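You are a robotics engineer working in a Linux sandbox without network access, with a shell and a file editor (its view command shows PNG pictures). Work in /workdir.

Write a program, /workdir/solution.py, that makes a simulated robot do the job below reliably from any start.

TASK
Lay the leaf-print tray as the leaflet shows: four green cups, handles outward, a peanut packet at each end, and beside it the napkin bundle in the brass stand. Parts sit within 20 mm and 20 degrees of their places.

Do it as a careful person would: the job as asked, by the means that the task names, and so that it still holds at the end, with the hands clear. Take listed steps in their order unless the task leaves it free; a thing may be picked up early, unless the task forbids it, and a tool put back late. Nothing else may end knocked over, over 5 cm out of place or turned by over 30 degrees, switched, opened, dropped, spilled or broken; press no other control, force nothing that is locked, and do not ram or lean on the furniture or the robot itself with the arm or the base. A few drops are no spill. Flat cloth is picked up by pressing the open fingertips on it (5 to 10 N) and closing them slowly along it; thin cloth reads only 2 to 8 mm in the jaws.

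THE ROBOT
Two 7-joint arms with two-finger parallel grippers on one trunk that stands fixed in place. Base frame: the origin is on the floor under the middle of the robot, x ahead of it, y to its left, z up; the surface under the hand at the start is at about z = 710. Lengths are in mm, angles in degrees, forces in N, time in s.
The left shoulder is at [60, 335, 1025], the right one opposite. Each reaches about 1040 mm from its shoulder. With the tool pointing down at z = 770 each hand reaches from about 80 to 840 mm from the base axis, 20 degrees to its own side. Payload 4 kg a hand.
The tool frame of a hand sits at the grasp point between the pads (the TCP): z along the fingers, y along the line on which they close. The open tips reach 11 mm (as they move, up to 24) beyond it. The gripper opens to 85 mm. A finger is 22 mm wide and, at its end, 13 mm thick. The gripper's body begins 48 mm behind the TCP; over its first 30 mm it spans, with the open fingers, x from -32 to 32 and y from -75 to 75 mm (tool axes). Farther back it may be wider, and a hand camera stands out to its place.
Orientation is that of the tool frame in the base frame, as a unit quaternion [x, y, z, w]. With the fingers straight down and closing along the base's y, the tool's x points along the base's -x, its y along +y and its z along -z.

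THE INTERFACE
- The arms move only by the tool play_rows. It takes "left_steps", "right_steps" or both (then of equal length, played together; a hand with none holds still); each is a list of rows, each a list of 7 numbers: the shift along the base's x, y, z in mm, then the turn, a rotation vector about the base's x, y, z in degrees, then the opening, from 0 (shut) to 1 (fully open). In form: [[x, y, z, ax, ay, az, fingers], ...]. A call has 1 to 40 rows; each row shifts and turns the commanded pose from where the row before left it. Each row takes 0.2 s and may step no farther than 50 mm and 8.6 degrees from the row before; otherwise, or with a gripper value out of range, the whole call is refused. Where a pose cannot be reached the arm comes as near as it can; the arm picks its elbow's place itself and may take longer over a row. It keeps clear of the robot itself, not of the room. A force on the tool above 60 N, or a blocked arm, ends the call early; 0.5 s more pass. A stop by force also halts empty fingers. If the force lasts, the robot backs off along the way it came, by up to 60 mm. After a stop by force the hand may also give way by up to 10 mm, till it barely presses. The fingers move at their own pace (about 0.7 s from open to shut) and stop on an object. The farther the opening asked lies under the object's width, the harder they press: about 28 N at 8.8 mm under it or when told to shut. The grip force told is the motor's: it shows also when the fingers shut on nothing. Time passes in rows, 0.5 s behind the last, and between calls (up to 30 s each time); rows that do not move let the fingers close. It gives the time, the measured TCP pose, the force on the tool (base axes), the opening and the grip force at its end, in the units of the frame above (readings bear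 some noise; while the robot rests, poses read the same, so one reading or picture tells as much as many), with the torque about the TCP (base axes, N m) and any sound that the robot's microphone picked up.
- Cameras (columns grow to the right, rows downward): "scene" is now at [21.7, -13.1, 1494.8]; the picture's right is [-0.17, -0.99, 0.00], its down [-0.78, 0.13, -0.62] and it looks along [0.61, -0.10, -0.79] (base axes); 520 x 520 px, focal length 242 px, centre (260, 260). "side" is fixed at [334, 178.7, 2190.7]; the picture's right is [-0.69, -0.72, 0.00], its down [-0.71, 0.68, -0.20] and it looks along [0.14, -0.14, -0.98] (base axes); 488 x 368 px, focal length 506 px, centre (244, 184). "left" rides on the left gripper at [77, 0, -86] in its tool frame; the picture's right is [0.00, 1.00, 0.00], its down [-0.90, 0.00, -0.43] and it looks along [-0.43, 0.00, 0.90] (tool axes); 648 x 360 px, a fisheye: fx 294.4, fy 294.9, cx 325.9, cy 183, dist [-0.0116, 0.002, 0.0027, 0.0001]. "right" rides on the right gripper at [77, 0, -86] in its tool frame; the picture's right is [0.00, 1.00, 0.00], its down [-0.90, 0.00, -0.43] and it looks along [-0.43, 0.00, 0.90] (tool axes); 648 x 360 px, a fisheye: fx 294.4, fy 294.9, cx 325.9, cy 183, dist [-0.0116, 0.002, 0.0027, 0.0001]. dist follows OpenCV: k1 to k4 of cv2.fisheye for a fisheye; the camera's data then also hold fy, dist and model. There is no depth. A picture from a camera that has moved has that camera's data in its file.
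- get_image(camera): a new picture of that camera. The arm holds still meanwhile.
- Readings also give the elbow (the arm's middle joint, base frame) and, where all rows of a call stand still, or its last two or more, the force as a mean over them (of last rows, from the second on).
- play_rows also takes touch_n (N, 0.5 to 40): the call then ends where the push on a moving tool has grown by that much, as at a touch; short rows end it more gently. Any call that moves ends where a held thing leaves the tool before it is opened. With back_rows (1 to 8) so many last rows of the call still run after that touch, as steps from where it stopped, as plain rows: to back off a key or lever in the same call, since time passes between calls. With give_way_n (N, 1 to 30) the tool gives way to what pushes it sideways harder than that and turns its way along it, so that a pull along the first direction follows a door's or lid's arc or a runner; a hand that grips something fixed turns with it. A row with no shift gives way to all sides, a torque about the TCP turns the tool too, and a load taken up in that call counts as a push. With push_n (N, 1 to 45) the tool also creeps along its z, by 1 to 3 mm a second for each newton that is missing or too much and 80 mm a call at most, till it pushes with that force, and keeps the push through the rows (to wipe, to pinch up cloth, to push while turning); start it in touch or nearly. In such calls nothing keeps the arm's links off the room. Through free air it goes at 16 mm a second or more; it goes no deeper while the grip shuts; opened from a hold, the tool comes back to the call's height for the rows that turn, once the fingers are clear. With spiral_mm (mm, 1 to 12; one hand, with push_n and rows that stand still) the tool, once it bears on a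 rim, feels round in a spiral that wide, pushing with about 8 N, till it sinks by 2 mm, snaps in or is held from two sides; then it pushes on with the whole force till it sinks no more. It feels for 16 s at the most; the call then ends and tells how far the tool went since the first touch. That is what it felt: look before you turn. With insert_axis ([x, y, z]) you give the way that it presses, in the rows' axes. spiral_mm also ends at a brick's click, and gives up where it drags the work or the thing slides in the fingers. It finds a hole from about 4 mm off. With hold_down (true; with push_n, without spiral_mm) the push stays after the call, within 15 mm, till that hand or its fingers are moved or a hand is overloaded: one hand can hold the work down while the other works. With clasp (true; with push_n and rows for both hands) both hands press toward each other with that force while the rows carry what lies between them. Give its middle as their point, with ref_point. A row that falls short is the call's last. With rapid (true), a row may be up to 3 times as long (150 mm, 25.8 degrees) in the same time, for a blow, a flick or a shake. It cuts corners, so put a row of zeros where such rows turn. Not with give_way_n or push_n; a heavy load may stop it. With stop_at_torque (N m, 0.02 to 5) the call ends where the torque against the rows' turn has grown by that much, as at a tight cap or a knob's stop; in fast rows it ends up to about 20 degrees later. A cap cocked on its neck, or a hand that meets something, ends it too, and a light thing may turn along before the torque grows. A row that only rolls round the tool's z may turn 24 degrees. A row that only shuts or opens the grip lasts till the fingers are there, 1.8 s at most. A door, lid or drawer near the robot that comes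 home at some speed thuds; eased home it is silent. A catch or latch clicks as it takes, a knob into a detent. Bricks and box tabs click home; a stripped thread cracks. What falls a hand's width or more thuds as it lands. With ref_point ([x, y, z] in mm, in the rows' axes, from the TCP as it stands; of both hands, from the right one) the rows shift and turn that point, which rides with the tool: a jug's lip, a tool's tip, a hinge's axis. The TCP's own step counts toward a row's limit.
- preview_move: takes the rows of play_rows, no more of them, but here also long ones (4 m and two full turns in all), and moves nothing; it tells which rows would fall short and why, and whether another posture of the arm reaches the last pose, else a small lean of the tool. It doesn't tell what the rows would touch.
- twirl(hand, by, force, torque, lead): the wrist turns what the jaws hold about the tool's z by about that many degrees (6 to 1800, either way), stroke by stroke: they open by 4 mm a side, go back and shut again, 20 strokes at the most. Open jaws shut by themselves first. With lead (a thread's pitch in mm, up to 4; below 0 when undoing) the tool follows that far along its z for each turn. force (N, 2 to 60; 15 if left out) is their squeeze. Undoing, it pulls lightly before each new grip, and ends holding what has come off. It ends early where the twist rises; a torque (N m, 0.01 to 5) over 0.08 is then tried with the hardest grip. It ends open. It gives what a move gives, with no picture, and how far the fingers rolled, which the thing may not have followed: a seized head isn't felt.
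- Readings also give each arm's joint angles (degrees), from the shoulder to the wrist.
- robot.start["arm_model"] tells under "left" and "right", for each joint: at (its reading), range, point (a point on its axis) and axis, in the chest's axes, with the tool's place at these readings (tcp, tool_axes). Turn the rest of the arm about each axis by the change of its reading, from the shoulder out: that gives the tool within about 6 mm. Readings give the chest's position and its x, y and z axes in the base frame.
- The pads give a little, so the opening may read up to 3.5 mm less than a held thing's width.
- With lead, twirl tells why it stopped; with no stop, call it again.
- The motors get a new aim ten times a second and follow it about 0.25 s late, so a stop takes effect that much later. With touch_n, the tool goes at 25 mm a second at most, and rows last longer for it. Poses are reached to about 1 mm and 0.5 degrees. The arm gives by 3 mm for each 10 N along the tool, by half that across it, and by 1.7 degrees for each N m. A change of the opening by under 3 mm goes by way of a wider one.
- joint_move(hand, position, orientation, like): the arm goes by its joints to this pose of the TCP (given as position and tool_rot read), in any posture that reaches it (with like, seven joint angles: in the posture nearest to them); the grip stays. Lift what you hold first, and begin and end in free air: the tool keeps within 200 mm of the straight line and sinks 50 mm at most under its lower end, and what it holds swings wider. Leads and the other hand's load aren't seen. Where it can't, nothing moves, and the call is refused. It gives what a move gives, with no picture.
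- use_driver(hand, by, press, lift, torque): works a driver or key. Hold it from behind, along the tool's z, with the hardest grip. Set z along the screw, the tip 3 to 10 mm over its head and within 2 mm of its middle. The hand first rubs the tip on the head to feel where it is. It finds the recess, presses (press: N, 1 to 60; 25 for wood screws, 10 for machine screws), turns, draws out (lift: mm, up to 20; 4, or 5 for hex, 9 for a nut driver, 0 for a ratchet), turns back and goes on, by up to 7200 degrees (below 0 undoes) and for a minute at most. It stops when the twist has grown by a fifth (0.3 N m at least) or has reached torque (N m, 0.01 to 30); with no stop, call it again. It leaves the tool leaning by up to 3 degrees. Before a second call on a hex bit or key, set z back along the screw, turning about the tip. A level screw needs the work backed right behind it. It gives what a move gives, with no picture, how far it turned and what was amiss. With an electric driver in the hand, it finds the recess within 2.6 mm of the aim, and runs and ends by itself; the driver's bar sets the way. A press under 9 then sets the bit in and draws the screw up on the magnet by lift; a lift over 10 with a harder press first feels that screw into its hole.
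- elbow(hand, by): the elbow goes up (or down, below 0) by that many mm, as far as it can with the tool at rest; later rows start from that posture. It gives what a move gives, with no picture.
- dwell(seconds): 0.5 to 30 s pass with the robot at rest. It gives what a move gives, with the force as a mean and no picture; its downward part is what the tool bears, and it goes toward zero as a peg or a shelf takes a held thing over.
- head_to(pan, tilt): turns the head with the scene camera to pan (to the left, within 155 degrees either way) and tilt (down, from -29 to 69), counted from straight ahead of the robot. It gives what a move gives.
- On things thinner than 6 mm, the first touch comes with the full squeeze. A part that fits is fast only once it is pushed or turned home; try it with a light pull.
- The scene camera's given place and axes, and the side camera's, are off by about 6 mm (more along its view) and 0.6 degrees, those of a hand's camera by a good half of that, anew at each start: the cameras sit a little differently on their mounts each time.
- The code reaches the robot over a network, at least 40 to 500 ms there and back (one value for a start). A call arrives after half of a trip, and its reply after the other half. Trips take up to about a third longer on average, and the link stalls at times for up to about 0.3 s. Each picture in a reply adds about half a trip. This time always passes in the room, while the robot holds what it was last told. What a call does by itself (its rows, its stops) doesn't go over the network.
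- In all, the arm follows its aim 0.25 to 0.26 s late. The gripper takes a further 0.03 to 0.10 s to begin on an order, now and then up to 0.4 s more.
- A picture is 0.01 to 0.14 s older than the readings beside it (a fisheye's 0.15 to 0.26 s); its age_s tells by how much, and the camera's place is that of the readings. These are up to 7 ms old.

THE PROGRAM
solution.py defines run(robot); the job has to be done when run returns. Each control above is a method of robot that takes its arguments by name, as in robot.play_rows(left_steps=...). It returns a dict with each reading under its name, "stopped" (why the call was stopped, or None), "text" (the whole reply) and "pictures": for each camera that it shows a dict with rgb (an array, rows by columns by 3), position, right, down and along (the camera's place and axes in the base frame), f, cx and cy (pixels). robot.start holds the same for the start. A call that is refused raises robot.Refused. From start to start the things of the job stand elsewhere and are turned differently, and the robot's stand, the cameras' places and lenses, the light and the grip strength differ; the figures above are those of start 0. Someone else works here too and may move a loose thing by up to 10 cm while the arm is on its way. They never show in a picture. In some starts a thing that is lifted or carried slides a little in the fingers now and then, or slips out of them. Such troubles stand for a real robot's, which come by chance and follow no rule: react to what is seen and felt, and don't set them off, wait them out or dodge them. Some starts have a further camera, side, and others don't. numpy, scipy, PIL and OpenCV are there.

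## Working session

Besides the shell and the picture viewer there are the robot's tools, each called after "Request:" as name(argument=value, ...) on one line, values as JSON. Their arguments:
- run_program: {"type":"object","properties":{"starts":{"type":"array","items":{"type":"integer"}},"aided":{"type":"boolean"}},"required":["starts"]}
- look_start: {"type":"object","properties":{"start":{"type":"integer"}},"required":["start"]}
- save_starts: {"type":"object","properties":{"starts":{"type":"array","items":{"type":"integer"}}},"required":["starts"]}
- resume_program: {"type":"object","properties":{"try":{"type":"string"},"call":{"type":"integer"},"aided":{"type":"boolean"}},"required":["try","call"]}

Start 0 reads:
clock: 0.0
left_position: [525.5, 138.8, 1018.5]
left_tool_rot: [0.0, 1.0, 0.0, 0.0]
left_force: [0.2, 0.8, 0.5]
left_moment: [-0.01, 0.01, 0.0]
left_gripper_width: 85.0
left_finger_force: 0.1
left_joint angles: [0.0, 33.1, -39.7, 73.8, 20.8, 80.2, 141.5]
left_elbow: [287.9, 334.9, 1378.7]
right_position: [488.4, -393.0, 1008.3]
right_tool_rot: [0.0, 1.0, 0.0, 0.001]
right_force: [0.9, 0.2, 0.3]
right_moment: [0.0, 0.02, 0.0]
right_gripper_width: 85.0
right_finger_force: 0.1
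right_joint angles: [25.6, 23.2, 49.4, 91.8, -18.2, 73.3, -153.2]
right_elbow: [216.1, -262.0, 1410.4]
chest position: [0.1, -0.2, 1024.8]
chest axes: [[1.0, 0.0, 0.0], [0.0, 1.0, 0.0], [0.0, 0.0, 1.0]]
head pan, tilt: [-9.6, 51.9]
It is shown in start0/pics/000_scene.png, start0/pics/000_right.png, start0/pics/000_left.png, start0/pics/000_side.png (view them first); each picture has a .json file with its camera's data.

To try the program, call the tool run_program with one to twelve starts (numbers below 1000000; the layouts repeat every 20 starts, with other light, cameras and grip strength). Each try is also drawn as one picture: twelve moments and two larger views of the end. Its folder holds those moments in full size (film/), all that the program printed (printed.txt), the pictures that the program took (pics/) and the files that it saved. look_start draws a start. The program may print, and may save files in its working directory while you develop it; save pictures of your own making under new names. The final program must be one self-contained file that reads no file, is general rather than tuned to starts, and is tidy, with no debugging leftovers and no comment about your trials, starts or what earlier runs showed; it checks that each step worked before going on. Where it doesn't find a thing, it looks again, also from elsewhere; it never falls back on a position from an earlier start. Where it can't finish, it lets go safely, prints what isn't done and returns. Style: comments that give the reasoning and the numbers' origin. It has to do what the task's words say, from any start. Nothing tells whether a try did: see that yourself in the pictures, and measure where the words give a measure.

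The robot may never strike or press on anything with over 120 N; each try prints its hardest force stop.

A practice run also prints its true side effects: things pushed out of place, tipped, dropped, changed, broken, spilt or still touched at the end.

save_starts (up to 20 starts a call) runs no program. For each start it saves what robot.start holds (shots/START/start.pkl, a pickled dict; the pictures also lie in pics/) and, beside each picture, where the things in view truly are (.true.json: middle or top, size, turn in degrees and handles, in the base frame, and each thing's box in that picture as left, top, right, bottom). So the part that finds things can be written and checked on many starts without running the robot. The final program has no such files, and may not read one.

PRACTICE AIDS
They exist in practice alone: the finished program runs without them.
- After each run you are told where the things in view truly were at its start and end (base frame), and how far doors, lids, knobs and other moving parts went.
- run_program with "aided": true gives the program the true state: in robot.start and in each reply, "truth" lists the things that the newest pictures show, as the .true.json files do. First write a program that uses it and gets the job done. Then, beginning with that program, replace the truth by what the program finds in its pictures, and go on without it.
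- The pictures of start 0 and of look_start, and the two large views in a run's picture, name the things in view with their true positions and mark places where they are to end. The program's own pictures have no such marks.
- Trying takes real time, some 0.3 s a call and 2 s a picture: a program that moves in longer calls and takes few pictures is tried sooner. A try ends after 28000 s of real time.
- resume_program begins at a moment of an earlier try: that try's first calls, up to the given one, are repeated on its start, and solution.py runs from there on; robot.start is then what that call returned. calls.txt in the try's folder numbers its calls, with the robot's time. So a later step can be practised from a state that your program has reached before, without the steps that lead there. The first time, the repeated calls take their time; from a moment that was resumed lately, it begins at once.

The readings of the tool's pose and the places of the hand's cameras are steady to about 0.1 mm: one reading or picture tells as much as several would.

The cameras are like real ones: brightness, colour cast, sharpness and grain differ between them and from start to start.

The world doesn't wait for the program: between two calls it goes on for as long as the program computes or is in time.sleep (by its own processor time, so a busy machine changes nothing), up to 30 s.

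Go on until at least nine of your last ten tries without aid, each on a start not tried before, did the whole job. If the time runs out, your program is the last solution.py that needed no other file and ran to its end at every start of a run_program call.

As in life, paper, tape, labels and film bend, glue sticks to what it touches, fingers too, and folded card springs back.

```bash
cd /workdir; ls -laR . | head -50; cat start0/pics/*.json; nproc; free -g; python3 -c "import cv2, numpy, scipy, sys; print(sys.version, cv2.__version__, numpy.__version__, scipy.__version__)"
```

```text
.:
total 16
drwxr-xr-x  4 agent agent 4096 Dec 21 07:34 .
drwxr-xr-x 22 root  root  4096 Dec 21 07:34 ..
drwxr-xr-x  2 agent agent 4096 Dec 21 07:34 pics
drwxr-xr-x  3 agent agent 4096 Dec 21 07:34 start0

./pics:
total 8
drwxr-xr-x 2 agent agent 4096 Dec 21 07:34 .
drwxr-xr-x 4 agent agent 4096 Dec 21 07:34 ..

./start0:
total 12
drwxr-xr-x 3 agent agent 4096 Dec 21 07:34 .
drwxr-xr-x 4 agent agent 4096 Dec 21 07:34 ..
drwxr-xr-x 2 agent agent 4096 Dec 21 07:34 pics

./start0/pics:
total 1336
drwxr-xr-x 2 agent agent   4096 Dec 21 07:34 .
drwxr-xr-x 3 agent agent   4096 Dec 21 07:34 ..
-rw-r--r-- 1 agent agent    268 Jan  1  1970 000_left.json
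-rw-r--r-- 1 agent agent 343331 Jan  1  1970 000_left.png
-rw-r--r-- 1 agent agent    268 Jan  1  1970 000_right.json
-rw-r--r-- 1 agent agent 311120 Jan  1  1970 000_right.png
-rw-r--r-- 1 agent agent    192 Jan  1  1970 000_scene.json
-rw-r--r-- 1 agent agent 366621 Jan  1  1970 000_scene.png
-rw-r--r-- 1 agent agent    195 Jan  1  1970 000_side.json
-rw-r--r-- 1 agent agent 315744 Jan  1  1970 000_side.png
{"position": [449.5, 139.1, 1104.6], "right": [0.0004, 1.0, 0.0019], "down": [0.9025, -0.0013, 0.4308], "along": [0.4308, 0.0016, -0.9025], "f": 294.4, "cx": 325.9, "cy": 183.0, "fy": 294.9, "dist": [-0.0116, 0.002, 0.0027, 0.0001], "model": "fisheye", "age_s": 0.181}{"position": [412.9, -393.6, 1094.7], "right": [-0.0003, 1.0, 0.0015], "down": [0.902, -0.0004, 0.4318], "along": [0.4318, 0.0015, -0.902], "f": 294.4, "cx": 325.9, "cy": 183.0, "fy": 294.9, "dist": [-0.0116, 0.002, 0.0027, 0.0001], "model": "fisheye", "age_s": 0.192}{"position": [21.7, -13.1, 1494.8], "right": [-0.1665, -0.986, 0.0], "down": [-0.776, 0.131, -0.6169], "along": [0.6083, -0.1027, -0.787], "f": 241.8, "cx": 260.0, "cy": 260.0, "age_s": 0.025}{"position": [334.0, 178.7, 2190.7], "right": [-0.693, -0.721, 0.0], "down": [-0.7066, 0.6792, -0.1986], "along": [0.1432, -0.1376, -0.9801], "f": 505.5, "cx": 244.0, "cy": 184.0, "age_s": 0.036}2
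               total        used        free      shared  buff/cache   available
Mem:               3           0           3           0           0           3
Swap:              0           0           0
3.13.15 (main, Aug  5 2026, 12:25:43) [GCC 15.3.0] 4.12.0 2.3.5 1.16.1
```

View /workdir/start0/pics/000_scene.png

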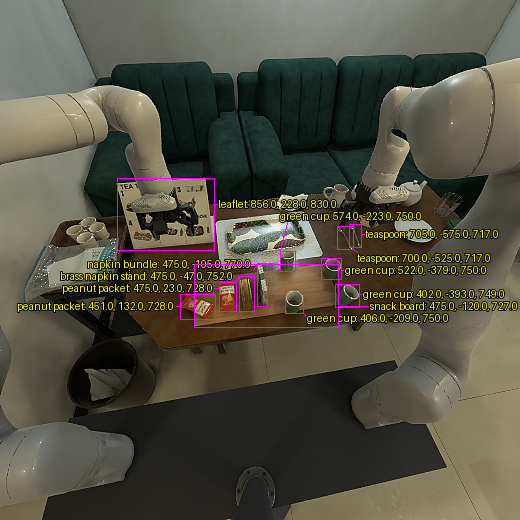

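View /workdir/start0/pics/000_right.png

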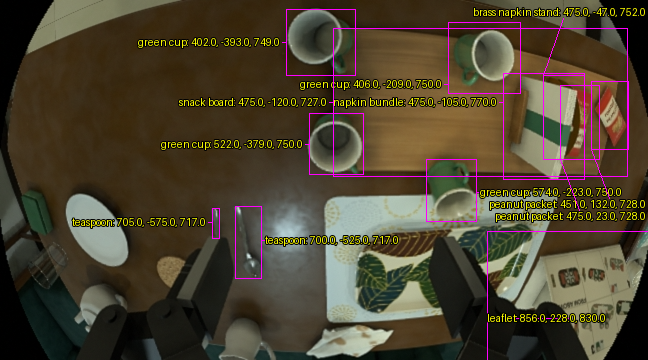

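View /workdir/start0/pics/000_left.png

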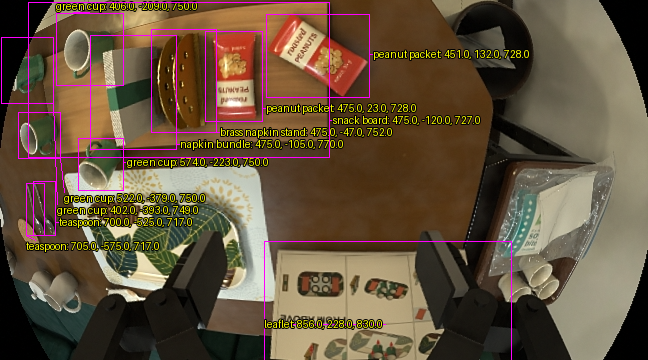

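View /workdir/start0/pics/000_side.png

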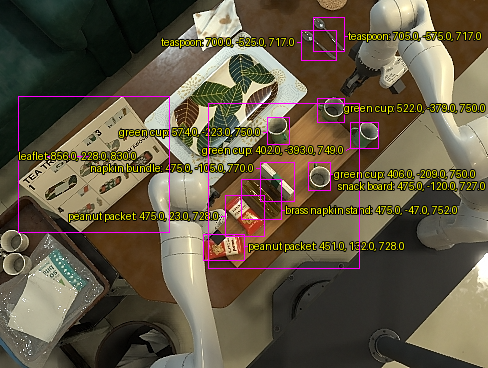

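Request:
save_starts(starts=[0,1,2,3,4,5,6,7,8,9,10,11,12,13,14,15,16,17,18,19])

```text
shots/0: start.pkl, pics/000_scene.true.json, pics/000_right.true.json, pics/000_left.true.json, pics/000_side.true.json
shots/1: start.pkl, pics/000_scene.true.json, pics/000_right.true.json, pics/000_left.true.json, pics/000_side.true.json
shots/2: start.pkl, pics/000_scene.true.json, pics/000_right.true.json, pics/000_left.true.json, pics/000_side.true.json
shots/3: start.pkl, pics/000_scene.true.json, pics/000_right.true.json, pics/000_left.true.json, pics/000_side.true.json
shots/4: start.pkl, pics/000_scene.true.json, pics/000_right.true.json, pics/000_left.true.json, pics/000_side.true.json
shots/5: start.pkl, pics/000_scene.true.json, pics/000_right.true.json, pics/000_left.true.json, pics/000_side.true.json
shots/6: start.pkl, pics/000_scene.true.json, pics/000_right.true.json, pics/000_left.true.json, pics/000_side.true.json
shots/7: start.pkl, pics/000_scene.true.json, pics/000_right.true.json, pics/000_left.true.json, pics/000_side.true.json
shots/8: start.pkl, pics/000_scene.true.json, pics/000_right.true.json, pics/000_left.true.json, pics/000_side.true.json
shots/9: start.pkl, pics/000_scene.true.json, pics/000_right.true.json, pics/000_left.true.json, pics/000_side.true.json
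shots/10: start.pkl, pics/000_scene.true.json, pics/000_right.true.json, pics/000_left.true.json, pics/000_side.true.json
shots/11: start.pkl, pics/000_scene.true.json, pics/000_right.true.json, pics/000_left.true.json, pics/000_side.true.json
shots/12: start.pkl, pics/000_scene.true.json, pics/000_right.true.json, pics/000_left.true.json, pics/000_side.true.json
shots/13: start.pkl, pics/000_scene.true.json, pics/000_right.true.json, pics/000_left.true.json, pics/000_side.true.json
shots/14: start.pkl, pics/000_scene.true.json, pics/000_right.true.json, pics/000_left.true.json, pics/000_side.true.json
shots/15: start.pkl, pics/000_scene.true.json, pics/000_right.true.json, pics/000_left.true.json, pics/000_side.true.json
shots/16: start.pkl, pics/000_scene.true.json, pics/000_right.true.json, pics/000_left.true.json, pics/000_side.true.json
shots/17: start.pkl, pics/000_scene.true.json, pics/000_right.true.json, pics/000_left.true.json, pics/000_side.true.json
shots/18: start.pkl, pics/000_scene.true.json, pics/000_right.true.json, pics/000_left.true.json, pics/000_side.true.json
shots/19: start.pkl, pics/000_scene.true.json, pics/000_right.true.json, pics/000_left.true.json, pics/000_side.true.json
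```

```bash
cd /workdir; ls -R shots/0; for f in shots/0/pics/*.true.json; do echo $f; cat $f; echo; done; python3 -c "
import pickle
s=pickle.load(open('shots/0/start.pkl','rb'))
for k,v in s.items():
    if k=='pictures':
        for c,p in v.items(): print(c,{a:(b if a!='rgb' else b.shape) for a,b in p.items()})
    else: print(k,repr(v))
"
```

```text
shots/0:
pics
start.pkl

shots/0/pics:
000_left.json
000_left.png
000_left.true.json
000_right.json
000_right.png
000_right.true.json
000_scene.json
000_scene.png
000_scene.true.json
000_side.json
000_side.png
000_side.true.json
shots/0/pics/000_left.true.json
{"time_s": 0.0, "things": [{"name": "green cup", "centre": [574.0, -223.0, 750.0], "size": [78.0, 58.0, 63.0], "yaw": 170.0, "tilt": 19, "foot_top_z": [706.0, 794.0], "box": [78, 138, 123, 190]}, {"name": "green cup", "centre": [522.0, -379.0, 750.0], "size": [78.0, 58.0, 63.0], "yaw": 36.0, "tilt": 0, "foot_top_z": [718.0, 781.0], "box": [18, 112, 60, 158]}, {"name": "green cup", "centre": [406.0, -209.0, 750.0], "size": [78.0, 58.0, 63.0], "yaw": -31.0, "tilt": 0, "foot_top_z": [718.0, 781.0], "box": [56, 13, 123, 85]}, {"name": "green cup", "centre": [402.0, -393.0, 749.0], "size": [78.0, 58.0, 63.0], "yaw": 31.0, "tilt": 19, "foot_top_z": [704.0, 794.0], "box": [1, 37, 53, 103]}, {"name": "peanut packet", "centre": [451.0, 132.0, 728.0], "size": [56.0, 115.0, 19.0], "yaw": 147.0, "tilt": 0, "foot_top_z": [718.0, 737.0], "box": [266, 14, 369, 97]}, {"name": "peanut packet", "centre": [475.0, 23.0, 728.0], "size": [56.0, 115.0, 19.0], "yaw": -92.0, "tilt": 0, "foot_top_z": [718.0, 737.0], "box": [205, 31, 262, 121]}, {"name": "brass napkin stand", "centre": [475.0, -47.0, 752.0], "size": [132.0, 38.0, 68.0], "yaw": 0.0, "tilt": 0, "foot_top_z": [718.0, 786.0],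 "box": [151, 29, 216, 132]}, {"name": "napkin bundle", "centre": [475.0, -105.0, 770.0], "size": [115.0, 15.0, 105.0], "yaw": 0.0, "tilt": 0, "foot_top_z": [718.0, 823.0], "box": [90, 35, 176, 149]}, {"name": "teaspoon", "centre": [700.0, -525.0, 717.0], "size": [140.0, 29.0, 14.0], "yaw": 5.0, "tilt": 0, "foot_top_z": [710.0, 724.0], "handles": [[681.0, -527.0, 717.0]], "box": [33, 181, 55, 235]}, {"name": "snack board", "centre": [475.0, -120.0, 727.0], "size": [530.0, 190.0, 34.0], "yaw": -90.0, "tilt": 0, "foot_top_z": [710.0, 744.0], "box": [28, 2, 329, 157]}, {"name": "leaflet", "centre": [856.0, 228.0, 830.0], "size": [340.0, 178.0, 239.0], "yaw": -92.0, "tilt": 0, "foot_top_z": [710.0, 949.0], "box": [264, 241, 511, 413]}, {"name": "teaspoon", "centre": [705.0, -575.0, 717.0], "size": [140.0, 29.0, 14.0], "yaw": -4.0, "tilt": 0, "foot_top_z": [710.0, 724.0], "handles": [[686.0, -574.0, 717.0]], "box": [26, 183, 44, 235]}]}
shots/0/pics/000_right.true.json
{"time_s": 0.0, "things": [{"name": "green cup", "centre": [574.0, -223.0, 750.0], "size": [78.0, 58.0, 63.0], "yaw": 170.0, "tilt": 19, "foot_top_z": [706.0, 794.0], "box": [426, 159, 476, 221]}, {"name": "green cup", "centre": [522.0, -379.0, 750.0], "size": [78.0, 58.0, 63.0], "yaw": 36.0, "tilt": 0, "foot_top_z": [718.0, 781.0], "box": [309, 113, 363, 174]}, {"name": "green cup", "centre": [406.0, -209.0, 750.0], "size": [78.0, 58.0, 63.0], "yaw": -31.0, "tilt": 0, "foot_top_z": [718.0, 781.0], "box": [448, 22, 520, 93]}, {"name": "green cup", "centre": [402.0, -393.0, 749.0], "size": [78.0, 58.0, 63.0], "yaw": 31.0, "tilt": 19, "foot_top_z": [704.0, 794.0], "box": [286, 9, 355, 75]}, {"name": "peanut packet", "centre": [451.0, 132.0, 728.0], "size": [56.0, 115.0, 19.0], "yaw": 147.0, "tilt": 0, "foot_top_z":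 [718.0, 737.0], "box": [591, 81, 628, 149]}, {"name": "peanut packet", "centre": [475.0, 23.0, 728.0], "size": [56.0, 115.0, 19.0], "yaw": -92.0, "tilt": 0, "foot_top_z": [718.0, 737.0], "box": [560, 85, 599, 159]}, {"name": "brass napkin stand", "centre": [475.0, -47.0, 752.0], "size": [132.0, 38.0, 68.0], "yaw": 0.0, "tilt": 0, "foot_top_z": [718.0, 786.0], "box": [543, 75, 584, 159]}, {"name": "napkin bundle", "centre": [475.0, -105.0, 770.0], "size": [115.0, 15.0, 105.0], "yaw": 0.0, "tilt": 0, "foot_top_z": [718.0, 823.0], "box": [503, 73, 584, 179]}, {"name": "teaspoon", "centre": [700.0, -525.0, 717.0], "size": [140.0, 29.0, 14.0], "yaw": 5.0, "tilt": 0, "foot_top_z": [710.0, 724.0], "handles": [[681.0, -527.0, 717.0]], "box": [235, 206, 261, 278]}, {"name": "snack board", "centre": [475.0, -120.0, 727.0], "size": [530.0, 190.0, 34.0], "yaw": -90.0, "tilt": 0, "foot_top_z": [710.0, 744.0], "box": [333, 28, 627, 176]}, {"name": "leaflet", "centre": [856.0, 228.0, 830.0], "size": [340.0, 178.0, 239.0], "yaw": -92.0, "tilt": 0, "foot_top_z": [710.0, 949.0], "box": [487, 231, 656, 410]}, {"name": "teaspoon", "centre": [705.0, -575.0, 717.0], "size": [140.0, 29.0, 14.0], "yaw": -4.0, "tilt": 0, "foot_top_z": [710.0, 724.0], "handles": [[686.0, -574.0, 717.0]], "box": [212, 208, 219, 238]}]}
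shots/0/pics/000_scene.true.json
{"time_s": 0.0, "things": [{"name": "green cup", "centre": [574.0, -223.0, 750.0], "size": [78.0, 58.0, 63.0], "yaw": 170.0, "tilt": 19, "foot_top_z": [706.0, 794.0], "box": [280, 251, 295, 271]}, {"name": "green cup", "centre": [522.0, -379.0, 750.0], "size": [78.0, 58.0, 63.0], "yaw": 36.0, "tilt": 0, "foot_top_z": [718.0, 781.0], "box": [321, 258, 341, 279]}, {"name": "green cup", "centre": [406.0, -209.0, 750.0], "size": [78.0, 58.0, 63.0], "yaw": -31.0, "tilt": 0, "foot_top_z": [718.0, 781.0], "box": [285, 289, 303, 313]}, {"name": "green cup", "centre": [402.0, -393.0, 749.0], "size": [78.0, 58.0, 63.0], "yaw": 31.0, "tilt": 19, "foot_top_z": [704.0, 794.0], "box": [335, 284, 359, 307]}, {"name": "peanut packet", "centre": [451.0, 132.0, 728.0], "size": [56.0, 115.0, 19.0], "yaw": 147.0, "tilt": 0, "foot_top_z": [718.0, 737.0], "box": [180, 294, 215, 319]}, {"name": "peanut packet", "centre": [475.0, 23.0, 728.0], "size": [56.0, 115.0, 19.0], "yaw": -92.0, "tilt": 0, "foot_top_z": [718.0, 737.0], "box": [219, 282, 236, 311]}, {"name": "brass napkin stand", "centre": [475.0, -47.0, 752.0], "size": [132.0, 38.0, 68.0], "yaw": 0.0, "tilt": 0, "foot_top_z": [718.0, 786.0], "box": [239, 276, 254, 311]}, {"name": "napkin bundle", "centre": [475.0, -105.0, 770.0], "size": [115.0, 15.0, 105.0], "yaw": 0.0, "tilt": 0, "foot_top_z": [718.0, 823.0], "box": [257, 263, 267, 306]}, {"name": "teaspoon", "centre": [700.0, -525.0, 717.0], "size": [140.0, 29.0, 14.0], "yaw": 5.0, "tilt": 0, "foot_top_z": [710.0, 724.0], "handles": [[681.0, -527.0, 717.0]], "box": [337, 226, 353, 249]}, {"name": "snack board", "centre": [475.0, -120.0, 727.0], "size": [530.0, 190.0, 34.0], "yaw": -90.0, "tilt": 0, "foot_top_z": [710.0, 744.0], "box": [194, 264, 338, 327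]}, {"name": "leaflet", "centre": [856.0, 228.0, 830.0], "size": [340.0, 178.0, 239.0], "yaw": -92.0, "tilt": 0, "foot_top_z": [710.0, 949.0], "box": [117, 178, 214, 250]}, {"name": "teaspoon", "centre": [705.0, -575.0, 717.0], "size": [140.0, 29.0, 14.0], "yaw": -4.0, "tilt": 0, "foot_top_z": [710.0, 724.0], "handles": [[686.0, -574.0, 717.0]], "box": [349, 224, 361, 247]}]}
shots/0/pics/000_side.true.json
{"time_s": 0.0, "things": [{"name": "green cup", "centre": [574.0, -223.0, 750.0], "size": [78.0, 58.0, 63.0], "yaw": 170.0, "tilt": 19, "foot_top_z": [706.0, 794.0], "box": [267, 117, 289, 144]}, {"name": "green cup", "centre": [522.0, -379.0, 750.0], "size": [78.0, 58.0, 63.0], "yaw": 36.0, "tilt": 0, "foot_top_z": [718.0, 781.0], "box": [317, 98, 344, 122]}, {"name": "green cup", "centre": [406.0, -209.0, 750.0], "size": [78.0, 58.0, 63.0], "yaw": -31.0, "tilt": 0, "foot_top_z": [718.0, 781.0], "box": [308, 162, 330, 190]}, {"name": "green cup", "centre": [402.0, -393.0, 749.0], "size": [78.0, 58.0, 63.0], "yaw": 31.0, "tilt": 19, "foot_top_z": [704.0, 794.0], "box": [350, 122, 378, 148]}, {"name": "peanut packet", "centre": [451.0, 132.0, 728.0], "size": [56.0, 115.0, 19.0], "yaw": 147.0, "tilt": 0, "foot_top_z": [718.0, 737.0], "box": [203, 234, 244, 260]}, {"name": "peanut packet", "centre": [475.0, 23.0, 728.0], "size": [56.0, 115.0, 19.0], "yaw": -92.0, "tilt": 0, "foot_top_z": [718.0, 737.0], "box": [225, 195, 264, 236]}, {"name": "brass napkin stand", "centre": [475.0, -47.0, 752.0], "size": [132.0, 38.0, 68.0], "yaw": 0.0, "tilt": 0, "foot_top_z": [718.0, 786.0], "box": [241, 179, 281, 219]}, {"name": "napkin bundle", "centre": [475.0, -105.0, 770.0], "size": [115.0, 15.0, 105.0], "yaw": 0.0, "tilt": 0, "foot_top_z": [718.0, 823.0], "box": [260, 162, 294, 201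]}, {"name": "teaspoon", "centre": [700.0, -525.0, 717.0], "size": [140.0, 29.0, 14.0], "yaw": 5.0, "tilt": 0, "foot_top_z": [710.0, 724.0], "handles": [[681.0, -527.0, 717.0]], "box": [301, 30, 336, 60]}, {"name": "snack board", "centre": [475.0, -120.0, 727.0], "size": [530.0, 190.0, 34.0], "yaw": -90.0, "tilt": 0, "foot_top_z": [710.0, 744.0], "box": [208, 103, 359, 268]}, {"name": "leaflet", "centre": [856.0, 228.0, 830.0], "size": [340.0, 178.0, 239.0], "yaw": -92.0, "tilt": 0, "foot_top_z": [710.0, 949.0], "box": [18, 96, 169, 232]}, {"name": "teaspoon", "centre": [705.0, -575.0, 717.0], "size": [140.0, 29.0, 14.0], "yaw": -4.0, "tilt": 0, "foot_top_z": [710.0, 724.0], "handles": [[686.0, -574.0, 717.0]], "box": [313, 17, 344, 51]}]}
stopped None
text 'clock: 0.0\nleft_position: [525.5, 138.8, 1018.5]\nleft_tool_rot: [0.0, 1.0, 0.0, 0.0]\nleft_force: [0.2, 0.8, 0.5]\nleft_moment: [-0.01, 0.01, 0.0]\nleft_gripper_width: 85.0\nleft_finger_force: 0.1\nleft_joint angles: [0.0, 33.1, -39.7, 73.8, 20.8, 80.2, 141.5]\nleft_elbow: [287.9, 334.9, 1378.7]\nright_position: [488.4, -393.0, 1008.3]\nright_tool_rot: [0.0, 1.0, 0.0, 0.001]\nright_force: [0.9, 0.2, 0.3]\nright_moment: [0.0, 0.02, 0.0]\nright_gripper_width: 85.0\nright_finger_force: 0.1\nright_joint angles: [25.6, 23.2, 49.4, 91.8, -18.2, 73.3, -153.2]\nright_elbow: [216.1, -262.0, 1410.4]\nchest position: [0.1, -0.2, 1024.8]\nchest axes: [[1.0, 0.0, 0.0], [0.0, 1.0, 0.0], [0.0, 0.0, 1.0]]\nhead pan, tilt: [-9.6, 51.9]'
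clock 0.0
left_position [525.5, 138.8, 1018.5]
left_tool_rot [0.0, 1.0, 0.0, 0.0]
left_force [0.2, 0.8, 0.5]
left_moment [-0.01, 0.01, 0.0]
left_gripper_width 85.0
left_finger_force 0.1
left_joint angles [0.0, 33.1, -39.7, 73.8, 20.8, 80.2, 141.5]
left_elbow [287.9, 334.9, 1378.7]
right_position [488.4, -393.0, 1008.3]
right_tool_rot [0.0, 1.0, 0.0, 0.001]
right_force [0.9, 0.2, 0.3]
right_moment [0.0, 0.02, 0.0]
right_gripper_width 85.0
right_finger_force 0.1
right_joint angles [25.6, 23.2, 49.4, 91.8, -18.2, 73.3, -153.2]
right_elbow [216.1, -262.0, 1410.4]
chest position [0.1, -0.2, 1024.8]
chest axes [[1.0, 0.0, 0.0], [0.0, 1.0, 0.0], [0.0, 0.0, 1.0]]
head pan, tilt [-9.6, 51.9]
scene {'position': array([  21.7,  -13.1, 1494.8]), 'right': array([-0.1665, -0.986 ,  0.    ]), 'down': array([-0.776 ,  0.131 , -0.6169]), 'along': array([ 0.6083, -0.1027, -0.787 ]), 'f': 241.8, 'cx': 260.0, 'cy': 260.0, 'age_s': 0.025, 'rgb': (520, 520, 3)}
right {'position': array([ 412.9, -393.6, 1094.7]), 'right': array([-3.0e-04,  1.0e+00,  1.5e-03]), 'down': array([ 9.020e-01, -4.000e-04,  4.318e-01]), 'along': array([ 0.4318,  0.0015, -0.902 ]), 'f': 294.4, 'cx': 325.9, 'cy': 183.0, 'fy': 294.9, 'dist': array([-0.0116,  0.002 ,  0.0027,  0.0001]), 'model': 'fisheye', 'age_s': 0.192, 'rgb': (360, 648, 3)}
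left {'position': array([ 449.5,  139.1, 1104.6]), 'right': array([4.0e-04, 1.0e+00, 1.9e-03]), 'down': array([ 0.9025, -0.0013,  0.4308]), 'along': array([ 0.4308,  0.0016, -0.9025]), 'f': 294.4, 'cx': 325.9, 'cy': 183.0, 'fy': 294.9, 'dist': array([-0.0116,  0.002 ,  0.0027,  0.0001]), 'model': 'fisheye', 'age_s': 0.181, 'rgb': (360, 648, 3)}
side {'position': array([ 334. ,  178.7, 2190.7]), 'right': array([-0.693, -0.721,  0.   ]), 'down': array([-0.7066,  0.6792, -0.1986]), 'along': array([ 0.1432, -0.1376, -0.9801]), 'f': 505.5, 'cx': 244.0, 'cy': 184.0, 'age_s': 0.036, 'rgb': (368, 488, 3)}
arm_model {'left': {'at': [-0.03, 33.14, -39.75, 73.83, 20.79, 80.18, 141.48], 'range': [[-175.0, 175.0], [-126.0, 126.0], [-175.0, 175.0], [2.0, 145.0], [-175.0, 175.0], [-117.0, 117.0], [-175.0, 175.0]], 'point': [[60.0, 330.0, -128.4], [60.0, 335.4, 0.0], [175.0, 341.8, 176.2], [286.6, 337.0, 354.6], [443.9, 204.2, 321.2], [525.4, 139.0, 303.2], [525.3, 138.9, 135.7]], 'axis': [[0.0, 0.0, -1.0], [-0.0006, 1.0, 0.0], [0.5466, 0.0003, 0.8374], [0.535, 0.7692, -0.3495], [0.7709, -0.6137, -0.1705], [0.6228, 0.7824, 0.0002], [0.0002, 0.0001, -1.0]], 'slides': [False, False, False, False, False, False, False], 'tcp': [525.4, 138.9, -6.3], 'tool_axes': [[-1.0, 0.0, -0.0002], [0.0, 1.0, 0.0001], [0.0002, 0.0001, -1.0]]}, 'right': {'at': [25.59, 23.23, 49.37, 91.82, -18.21, 73.33, -153.24], 'range': [[-175.0, 175.0], [-126.0, 126.0], [-175.0, 175.0], [2.0, 145.0], [-175.0, 175.0], [-117.0, 117.0], [-175.0, 175.0]], 'point': [[60.0, -330.0, -128.4], [62.3, -334.8, 0.0], [139.9, -304.8, 193.3], [217.0, -263.3, 384.8], [397.5, -347.5, 323.3], [488.3, -393.0, 293.0], [488.5, -392.9, 125.5]], 'axis': [[0.0, 0.0, 1.0], [-0.4319, 0.9019, 0.0], [-0.3557, -0.1703, -0.919], [0.3477, 0.8886, -0.2993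], [-0.8558, 0.4312, 0.2859], [0.45, 0.893, 0.0001], [-0.0011, 0.0004, 1.0]], 'slides': [False, False, False, False, False, False, False], 'tcp': [488.7, -393.0, -16.5], 'tool_axes': [[-1.0, -0.0003, -0.0011], [-0.0003, 1.0, -0.0004], [0.0011, -0.0004, -1.0]]}}
```

```bash
cd /workdir; mkdir -p tmp; python3 -c "
import json,pickle,glob
for i in range(20):
    s=pickle.load(open(f'shots/{i}/start.pkl','rb'))
    print('== start',i,s['left_position'],s['right_position'],s['head pan, tilt'],list(s['pictures']), s['chest position'])
    seen={}
    for f in glob.glob(f'shots/{i}/pics/*.true.json'):
        for t in json.load(open(f))['things']:
            seen[(t['name'],tuple(t['centre']))]=t
    for k in sorted(seen):
        t=seen[k]; print('   ',t['name'],t['centre'],t['size'],t['yaw'],t['tilt'],t['foot_top_z'])
"
```

```text
== start 0 [525.5, 138.8, 1018.5] [488.4, -393.0, 1008.3] [-9.6, 51.9] ['scene', 'right', 'left', 'side'] [0.1, -0.2, 1024.8]
    brass napkin stand [475.0, -47.0, 752.0] [132.0, 38.0, 68.0] 0.0 0 [718.0, 786.0]
    green cup [402.0, -393.0, 749.0] [78.0, 58.0, 63.0] 31.0 19 [704.0, 794.0]
    green cup [406.0, -209.0, 750.0] [78.0, 58.0, 63.0] -31.0 0 [718.0, 781.0]
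    green cup [522.0, -379.0, 750.0] [78.0, 58.0, 63.0] 36.0 0 [718.0, 781.0]
    green cup [574.0, -223.0, 750.0] [78.0, 58.0, 63.0] 170.0 19 [706.0, 794.0]
    leaflet [856.0, 228.0, 830.0] [340.0, 178.0, 239.0] -92.0 0 [710.0, 949.0]
    napkin bundle [475.0, -105.0, 770.0] [115.0, 15.0, 105.0] 0.0 0 [718.0, 823.0]
    peanut packet [451.0, 132.0, 728.0] [56.0, 115.0, 19.0] 147.0 0 [718.0, 737.0]
    peanut packet [475.0, 23.0, 728.0] [56.0, 115.0, 19.0] -92.0 0 [718.0, 737.0]
    snack board [475.0, -120.0, 727.0] [530.0, 190.0, 34.0] -90.0 0 [710.0, 744.0]
    teaspoon [700.0, -525.0, 717.0] [140.0, 29.0, 14.0] 5.0 0 [710.0, 724.0]
    teaspoon [705.0, -575.0, 717.0] [140.0, 29.0, 14.0] -4.0 0 [710.0, 724.0]
== start 1 [524.7, 142.1, 1031.9] [479.0, -321.3, 1023.2] [-20.0, 62.2] ['scene', 'right', 'left', 'side'] [-0.1, 0.0, 1024.8]
    brass napkin stand [449.0, -42.0, 752.0] [132.0, 38.0, 68.0] -2.0 0 [718.0, 786.0]
    green cup [326.0, -382.0, 747.0] [78.0, 58.0, 63.0] -87.0 15 [708.0, 786.0]
    green cup [365.0, -265.0, 750.0] [78.0, 58.0, 63.0] 74.0 0 [718.0, 781.0]
    green cup [464.0, -227.0, 750.0] [78.0, 58.0, 63.0] -133.0 0 [718.0, 781.0]
    green cup [476.0, -373.0, 750.0] [78.0, 58.0, 63.0] 49.0 0 [718.0, 781.0]
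    leaf-print serving tray [712.0, -172.0, 720.0] [345.0, 195.0, 17.0] -88.0 0 [711.0, 728.0]
    leaflet [821.0, 225.0, 830.0] [340.0, 178.0, 239.0] -91.0 0 [710.0, 949.0]
    napkin bundle [446.0, -100.0, 770.0] [115.0, 15.0, 105.0] -2.0 0 [718.0, 823.0]
    peanut packet [396.0, 135.0, 728.0] [56.0, 115.0, 19.0] 120.0 0 [718.0, 737.0]
    peanut packet [451.0, 28.0, 728.0] [56.0, 115.0, 19.0] -94.0 0 [718.0, 737.0]Traceback (most recent call last):
  File "<string>", line 11, in <module>
    t=seen[k]; print('   ',t['name'],t['centre'],t['size'],t['yaw'],t['tilt'],t['foot_top_z'])
                                                 ~^^^^^^^^
KeyError: 'size'
```

```bash
cd /workdir; python3 -c "
from PIL import Image
for c in ['scene','left','right','side']:
    im=Image.open(f'shots/0/pics/000_{c}.png'); print(im.size)
    k=2 if c!='side' else 3
    im.resize((im.width*k,im.height*k),Image.LANCZOS).save(f'tmp/s0_{c}.png')
"
```

```text
(520, 520)
(648, 360)
(648, 360)
(488, 368)
```

```bash
cd /workdir; mkdir -p tmp; python3 -c "
import json,pickle,glob
for i in range(20):
    s=pickle.load(open(f'shots/{i}/start.pkl','rb'))
    print('== start',i,s['left_position'],s['right_position'],s['head pan, tilt'],len(s['pictures']))
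    seen={}
    for f in glob.glob(f'shots/{i}/pics/*.true.json'):
        for t in json.load(open(f))['things']:
            seen[(t['name'],tuple(t.get('centre',[0])))]=t
    for k in sorted(seen):
        t=seen[k]
        if 'size' not in t: print('   ??',t); continue
        print('  ',t['name'][:12],*[int(v) for v in t['centre']],'y',int(t['yaw']),('t%d'%t['tilt']) if t['tilt'] else '',end=';')
    print()
"
```

```text
== start 0 [525.5, 138.8, 1018.5] [488.4, -393.0, 1008.3] [-9.6, 51.9] 4
   brass napkin 475 -47 752 y 0 ;   green cup 402 -393 749 y 31 t19;   green cup 406 -209 750 y -31 ;   green cup 522 -379 750 y 36 ;   green cup 574 -223 750 y 170 t19;   leaflet 856 228 830 y -92 ;   napkin bundl 475 -105 770 y 0 ;   peanut packe 451 132 728 y 147 ;   peanut packe 475 23 728 y -92 ;   snack board 475 -120 727 y -90 ;   teaspoon 700 -525 717 y 5 ;   teaspoon 705 -575 717 y -4 ;
== start 1 [524.7, 142.1, 1031.9] [479.0, -321.3, 1023.2] [-20.0, 62.2] 4
   brass napkin 449 -42 752 y -2 ;   green cup 326 -382 747 y -87 t15;   green cup 365 -265 750 y 74 ;   green cup 464 -227 750 y -133 ;   green cup 476 -373 750 y 49 ;   leaf-print s 712 -172 720 y -88 ;   leaflet 821 225 830 y -91 ;   napkin bundl 446 -100 770 y -2 ;   peanut packe 396 135 728 y 120 ;   peanut packe 451 28 728 y -94 ;   ?? {'name': 'placemat', 'centre': [708.0, -174.0, 710.0], 'corners': [[853.0, -387.0, 710.0], [845.0, 43.0, 710.0], [562.0, 38.0, 710.0], [570.0, -392.0, 710.0]], 'top_z': 710.0, 'box': [63, 131, 272, 283]}
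   snack board 446 -115 727 y -92 ;   teaspoon 650 -525 717 y 5 ;   teaspoon 655 -575 717 y -4 ;
== start 2 [510.7, 186.2, 994.4] [500.9, -211.8, 1027.9] [-2.5, 44.4] 4
   brass napkin 530 56 752 y -3 ;   green cup 444 -80 750 y 48 ;   green cup 452 -232 750 y 74 ;   green cup 586 -120 750 y -104 ;   green cup 633 -244 745 y -51 t15;   leaflet 880 325 830 y -89 ;   napkin bundl 527 -2 770 y -3 ;   peanut packe 534 126 728 y -95 ;   peanut packe 580 261 724 y -19 t13;   snack board 527 -17 727 y -93 ;
== start 3 [456.1, 58.2, 983.6] [532.0, -332.1, 982.4] [-16.3, 52.3] 4
   brass napkin 525 -47 752 y 0 ;   green cup 453 -355 750 y -138 ;   green cup 458 -222 750 y 178 ;   green cup 573 -406 744 y -119 t18;   green cup 626 -181 750 y 33 ;   leaf-print s 812 -172 719 y -89 ;   napkin bundl 525 -105 770 y 0 ;   peanut packe 525 23 728 y -92 ;   peanut packe 525 107 728 y -87 ;   ?? {'name': 'placemat', 'centre': [807.0, -175.0, 710.0], 'corners': [[952.0, -387.0, 710.0], [945.0, 43.0, 710.0], [662.0, 38.0, 710.0], [670.0, -392.0, 710.0]], 'top_z': 710.0, 'box': [97, 232, 324, 351]}
   snack board 525 -120 727 y -90 ;   teaspoon 750 -525 717 y 5 ;   teaspoon 755 -575 717 y -4 ;
== start 4 [457.5, 42.4, 963.6] [511.9, -372.9, 995.9] [-20.4, 54.7] 4
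   brass napkin 467 -123 752 y 2 ;   green cup 360 -386 746 y -98 t14;   green cup 400 -247 750 y 81 ;   green cup 564 -381 750 y 17 ;   green cup 580 -253 747 y 87 t17;   leaf-print s 762 -222 719 y -89 ;   leaflet 848 181 830 y -91 ;   napkin bundl 468 -181 770 y 2 ;   peanut packe 454 72 727 y 35 t15;   peanut packe 465 -53 728 y -90 ;   ?? {'name': 'placemat', 'centre': [757.0, -225.0, 710.0], 'corners': [[902.0, -437.0, 710.0], [895.0, -7.0, 710.0], [612.0, -12.0, 710.0], [620.0, -442.0, 710.0]], 'top_z': 710.0, 'box': [68, 214, 301, 347]}
   snack board 469 -196 727 y -88 ;   teaspoon 700 -575 717 y 5 ;   teaspoon 705 -625 717 y -4 ;
== start 5 [563.7, 275.1, 976.4] [519.5, -159.5, 954.5] [-7.8, 55.7] 4
   brass napkin 625 66 752 y 0 ;   green cup 511 -92 746 y -96 t15;   green cup 558 -278 749 y 135 t19;   green cup 707 -275 750 y -74 ;   green cup 710 -105 750 y 113 ;   napkin bundl 624 8 770 y 0 ;   peanut packe 625 136 728 y -92 ;   peanut packe 653 253 728 y 84 ;   snack board 624 -7 727 y -90 ;
== start 6 [542.3, 203.7, 967.2] [472.8, -268.6, 1035.9] [-6.0, 56.3] 4
   brass napkin 613 -3 752 y -3 ;   green cup 520 -279 750 y -151 ;   green cup 565 -125 750 y 177 ;   green cup 634 -367 744 y -108 t15;   green cup 671 -177 750 y 118 ;   napkin bundl 611 -60 770 y -3 ;   peanut packe 608 179 728 y 31 ;   peanut packe 617 67 728 y -95 ;   snack board 610 -75 727 y -93 ;
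== start 7 [532.9, 106.8, 984.5] [543.7, -312.5, 965.5] [-16.8, 48.2] 4
   brass napkin 443 -48 752 y 12 ;   green cup 362 -221 747 y 67 t14;   green cup 391 -374 750 y -85 ;   green cup 541 -277 750 y -139 ;   green cup 553 -389 750 y -99 ;   leaf-print s 762 -172 719 y -89 ;   leaflet 813 228 830 y -92 ;   napkin bundl 470 -108 770 y 1 ;   peanut packe 466 37 728 y 86 ;   peanut packe 499 147 727 y 46 t16;   ?? {'name': 'placemat', 'centre': [757.0, -175.0, 710.0], 'corners': [[902.0, -387.0, 710.0], [895.0, 43.0, 710.0], [612.0, 38.0, 710.0], [620.0, -392.0, 710.0]], 'top_z': 710.0, 'box': [62, 170, 293, 317]}
   snack board 470 -123 727 y -89 ;   teaspoon 700 -525 717 y 5 ;   teaspoon 705 -575 717 y -4 ;
== start 8 [510.0, 188.0, 991.4] [537.6, -322.8, 989.3] [-17.7, 60.4] 4
   brass napkin 570 32 752 y -1 ;   green cup 464 -132 748 y -52 t16;   green cup 490 -321 747 y 153 t13;   green cup 639 -137 750 y 130 ;   green cup 672 -257 748 y 171 t13;   napkin bundl 570 -26 770 y -1 ;   peanut packe 571 102 728 y -93 ;   peanut packe 577 200 728 y -103 ;   snack board 569 -41 727 y -91 ;   teaspoon 800 -475 717 y 5 ;   teaspoon 805 -525 717 y -4 ;
== start 9 [483.7, 247.5, 1039.1] [497.8, -217.8, 983.8] [2.8, 59.6] 4
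   brass napkin 410 62 752 y -1 ;   green cup 337 -92 750 y 31 ;   green cup 352 -255 750 y 102 ;   green cup 450 -296 746 y -12 t15;   green cup 481 -142 750 y 125 ;   leaf-print s 712 -72 720 y -88 ;   leaflet 780 322 830 y -90 ;   napkin bundl 408 4 770 y -1 ;   peanut packe 411 132 728 y -93 ;   peanut packe 507 246 728 y -58 ;   ?? {'name': 'placemat', 'centre': [708.0, -74.0, 710.0], 'corners': [[853.0, -287.0, 710.0], [845.0, 143.0, 710.0], [562.0, 138.0, 710.0], [570.0, -292.0, 710.0]], 'top_z': 710.0, 'box': [67, 155, 269, 295]}
   snack board 408 -11 727 y -91 ;   teaspoon 650 -425 717 y 5 ;   teaspoon 655 -475 717 y -4 ;
== start 10 [543.8, 225.6, 970.7] [489.7, -236.0, 993.7] [-9.6, 61.3] 4
   brass napkin 491 24 752 y 0 ;   green cup 437 -328 747 y 87 t12;   green cup 459 -149 750 y -95 ;   green cup 543 -138 750 y -82 ;   green cup 550 -257 750 y 59 ;   leaf-print s 762 -122 720 y -89 ;   leaflet 849 274 830 y -90 ;   napkin bundl 491 -34 770 y 0 ;   peanut packe 491 94 728 y -92 ;   peanut packe 523 211 728 y -106 ;   ?? {'name': 'placemat', 'centre': [757.0, -125.0, 710.0], 'corners': [[902.0, -337.0, 710.0], [895.0, 93.0, 710.0], [612.0, 88.0, 710.0], [620.0, -342.0, 710.0]], 'top_z': 710.0, 'box': [39, 165, 251, 318]}
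   snack board 491 -49 727 y -90 ;   teaspoon 700 -475 717 y 5 ;
== start 11 [532.3, 109.4, 970.3] [508.4, -367.2, 992.6] [-14.1, 54.9] 4
   brass napkin 475 -47 752 y 0 ;   green cup 356 -362 744 y 170 t16;   green cup 374 -206 749 y 38 t18;   green cup 536 -395 748 y 15 t20;   green cup 563 -202 750 y -68 ;   leaf-print s 762 -172 719 y -89 ;   leaflet 814 227 830 y -89 ;   napkin bundl 475 -105 770 y 0 ;   peanut packe 475 23 728 y -92 ;   peanut packe 486 137 728 y -109 ;   ?? {'name': 'placemat', 'centre': [757.0, -175.0, 710.0], 'corners': [[902.0, -387.0, 710.0], [895.0, 43.0, 710.0], [612.0, 38.0, 710.0], [620.0, -392.0, 710.0]], 'top_z': 710.0, 'box': [55, 175, 289, 324]}
   snack board 475 -120 727 y -90 ;   teaspoon 700 -525 717 y 5 ;   teaspoon 705 -575 717 y -4 ;
== start 12 [455.2, 65.0, 971.8] [540.7, -317.5, 968.7] [-20.8, 47.9] 4
   brass napkin 475 -47 752 y 0 ;   green cup 391 -205 750 y 94 ;   green cup 416 -406 745 y -157 t15;   green cup 564 -184 750 y -113 ;   green cup 590 -341 745 y 36 t19;   leaf-print s 762 -172 720 y -89 ;   leaflet 830 222 830 y -90 ;   napkin bundl 475 -105 770 y 0 ;   peanut packe 475 23 728 y -92 ;   peanut packe 475 107 728 y -87 ;   ?? {'name': 'placemat', 'centre': [757.0, -175.0, 710.0], 'corners': [[902.0, -387.0, 710.0], [895.0, 43.0, 710.0], [612.0, 38.0, 710.0], [620.0, -392.0, 710.0]], 'top_z': 710.0, 'box': [88, 212, 316, 341]}
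   snack board 475 -120 727 y -90 ;   teaspoon 700 -525 717 y 5 ;   teaspoon 705 -575 717 y -4 ;
== start 13 [461.1, 288.2, 1052.6] [514.5, -175.8, 975.5] [5.7, 42.9] 4
   brass napkin 617 86 752 y 2 ;   green cup 508 -230 744 y -170 t18;   green cup 549 -72 750 y -66 ;   green cup 697 -63 750 y 37 ;   green cup 711 -160 750 y 5 ;   napkin bundl 618 29 770 y 2 ;   peanut packe 615 156 728 y -90 ;   peanut packe 645 295 724 y -162 t13;   snack board 619 14 727 y -88 ;
== start 14 [507.6, 194.5, 988.2] [506.3, -198.0, 997.1] [-9.5, 45.0] 4
   brass napkin 575 3 752 y 0 ;   green cup 487 -289 750 y -93 ;   green cup 508 -131 750 y -132 ;   green cup 668 -333 750 y -46 ;   green cup 680 -129 748 y 135 t15;   napkin bundl 575 -55 770 y 0 ;   peanut packe 645 83 728 y -93 ;   peanut packe 662 211 723 y -80 t17;   snack board 575 -70 727 y -90 ;
== start 15 [507.6, 194.4, 1034.7] [492.3, -229.6, 1006.9] [6.1, 60.1] 4
   brass napkin 576 53 752 y 1 ;   green cup 495 -85 750 y -123 ;   green cup 552 -228 750 y -161 ;   green cup 675 -96 750 y 32 ;   green cup 694 -266 744 y -5 t21;   napkin bundl 576 -5 770 y 1 ;   peanut packe 575 123 728 y -91 ;   peanut packe 599 235 728 y -40 ;   snack board 576 -20 727 y -89 ;
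== start 16 [513.2, 178.7, 984.1] [483.1, -249.0, 1035.3] [-9.7, 44.9] 4
   brass napkin 634 -7 752 y 0 ;   green cup 515 -341 745 y 104 t13;   green cup 518 -164 745 y 114 t15;   green cup 704 -299 750 y 161 ;   green cup 736 -200 749 y -137 t16;   napkin bundl 633 -65 770 y 0 ;   peanut packe 614 172 728 y 91 ;   peanut packe 634 63 728 y -92 ;   snack board 633 -80 727 y -90 ;
== start 17 [490.3, 234.1, 1008.1] [500.3, -211.9, 965.9] [1.6, 44.1] 4
   brass napkin 581 58 752 y -4 ;   green cup 464 -70 748 y -50 t13;   green cup 489 -288 747 y 162 t16;   green cup 662 -182 750 y 5 ;   green cup 679 -97 748 y 166 t12;   napkin bundl 577 0 770 y -4 ;   peanut packe 586 128 728 y -96 ;   peanut packe 622 212 728 y 87 ;   snack board 576 -15 727 y -94 ;
== start 18 [496.4, 221.5, 1047.6] [498.3, -217.1, 1053.7] [-8.3, 58.2] 4
   brass napkin 475 53 752 y 0 ;   green cup 386 -88 750 y -128 ;   green cup 450 -288 750 y -101 ;   green cup 558 -123 750 y 95 ;   green cup 597 -259 745 y -66 t12;   leaflet 839 327 830 y -91 ;   napkin bundl 475 -5 770 y 0 ;   peanut packe 475 123 728 y -92 ;   peanut packe 475 207 728 y -87 ;   snack board 475 -20 727 y -90 ;
== start 19 [503.1, 205.3, 1048.4] [472.2, -269.4, 1047.5] [-16.1, 46.7] 4
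   brass napkin 589 -20 752 y -2 ;   green cup 470 -127 746 y -78 t12;   green cup 493 -344 750 y 33 ;   green cup 602 -168 750 y 175 ;   green cup 611 -293 750 y 101 ;   napkin bundl 588 -78 770 y -2 ;   peanut packe 591 50 728 y -94 ;   peanut packe 594 134 728 y -89 ;   snack board 587 -93 727 y -92 ;
```

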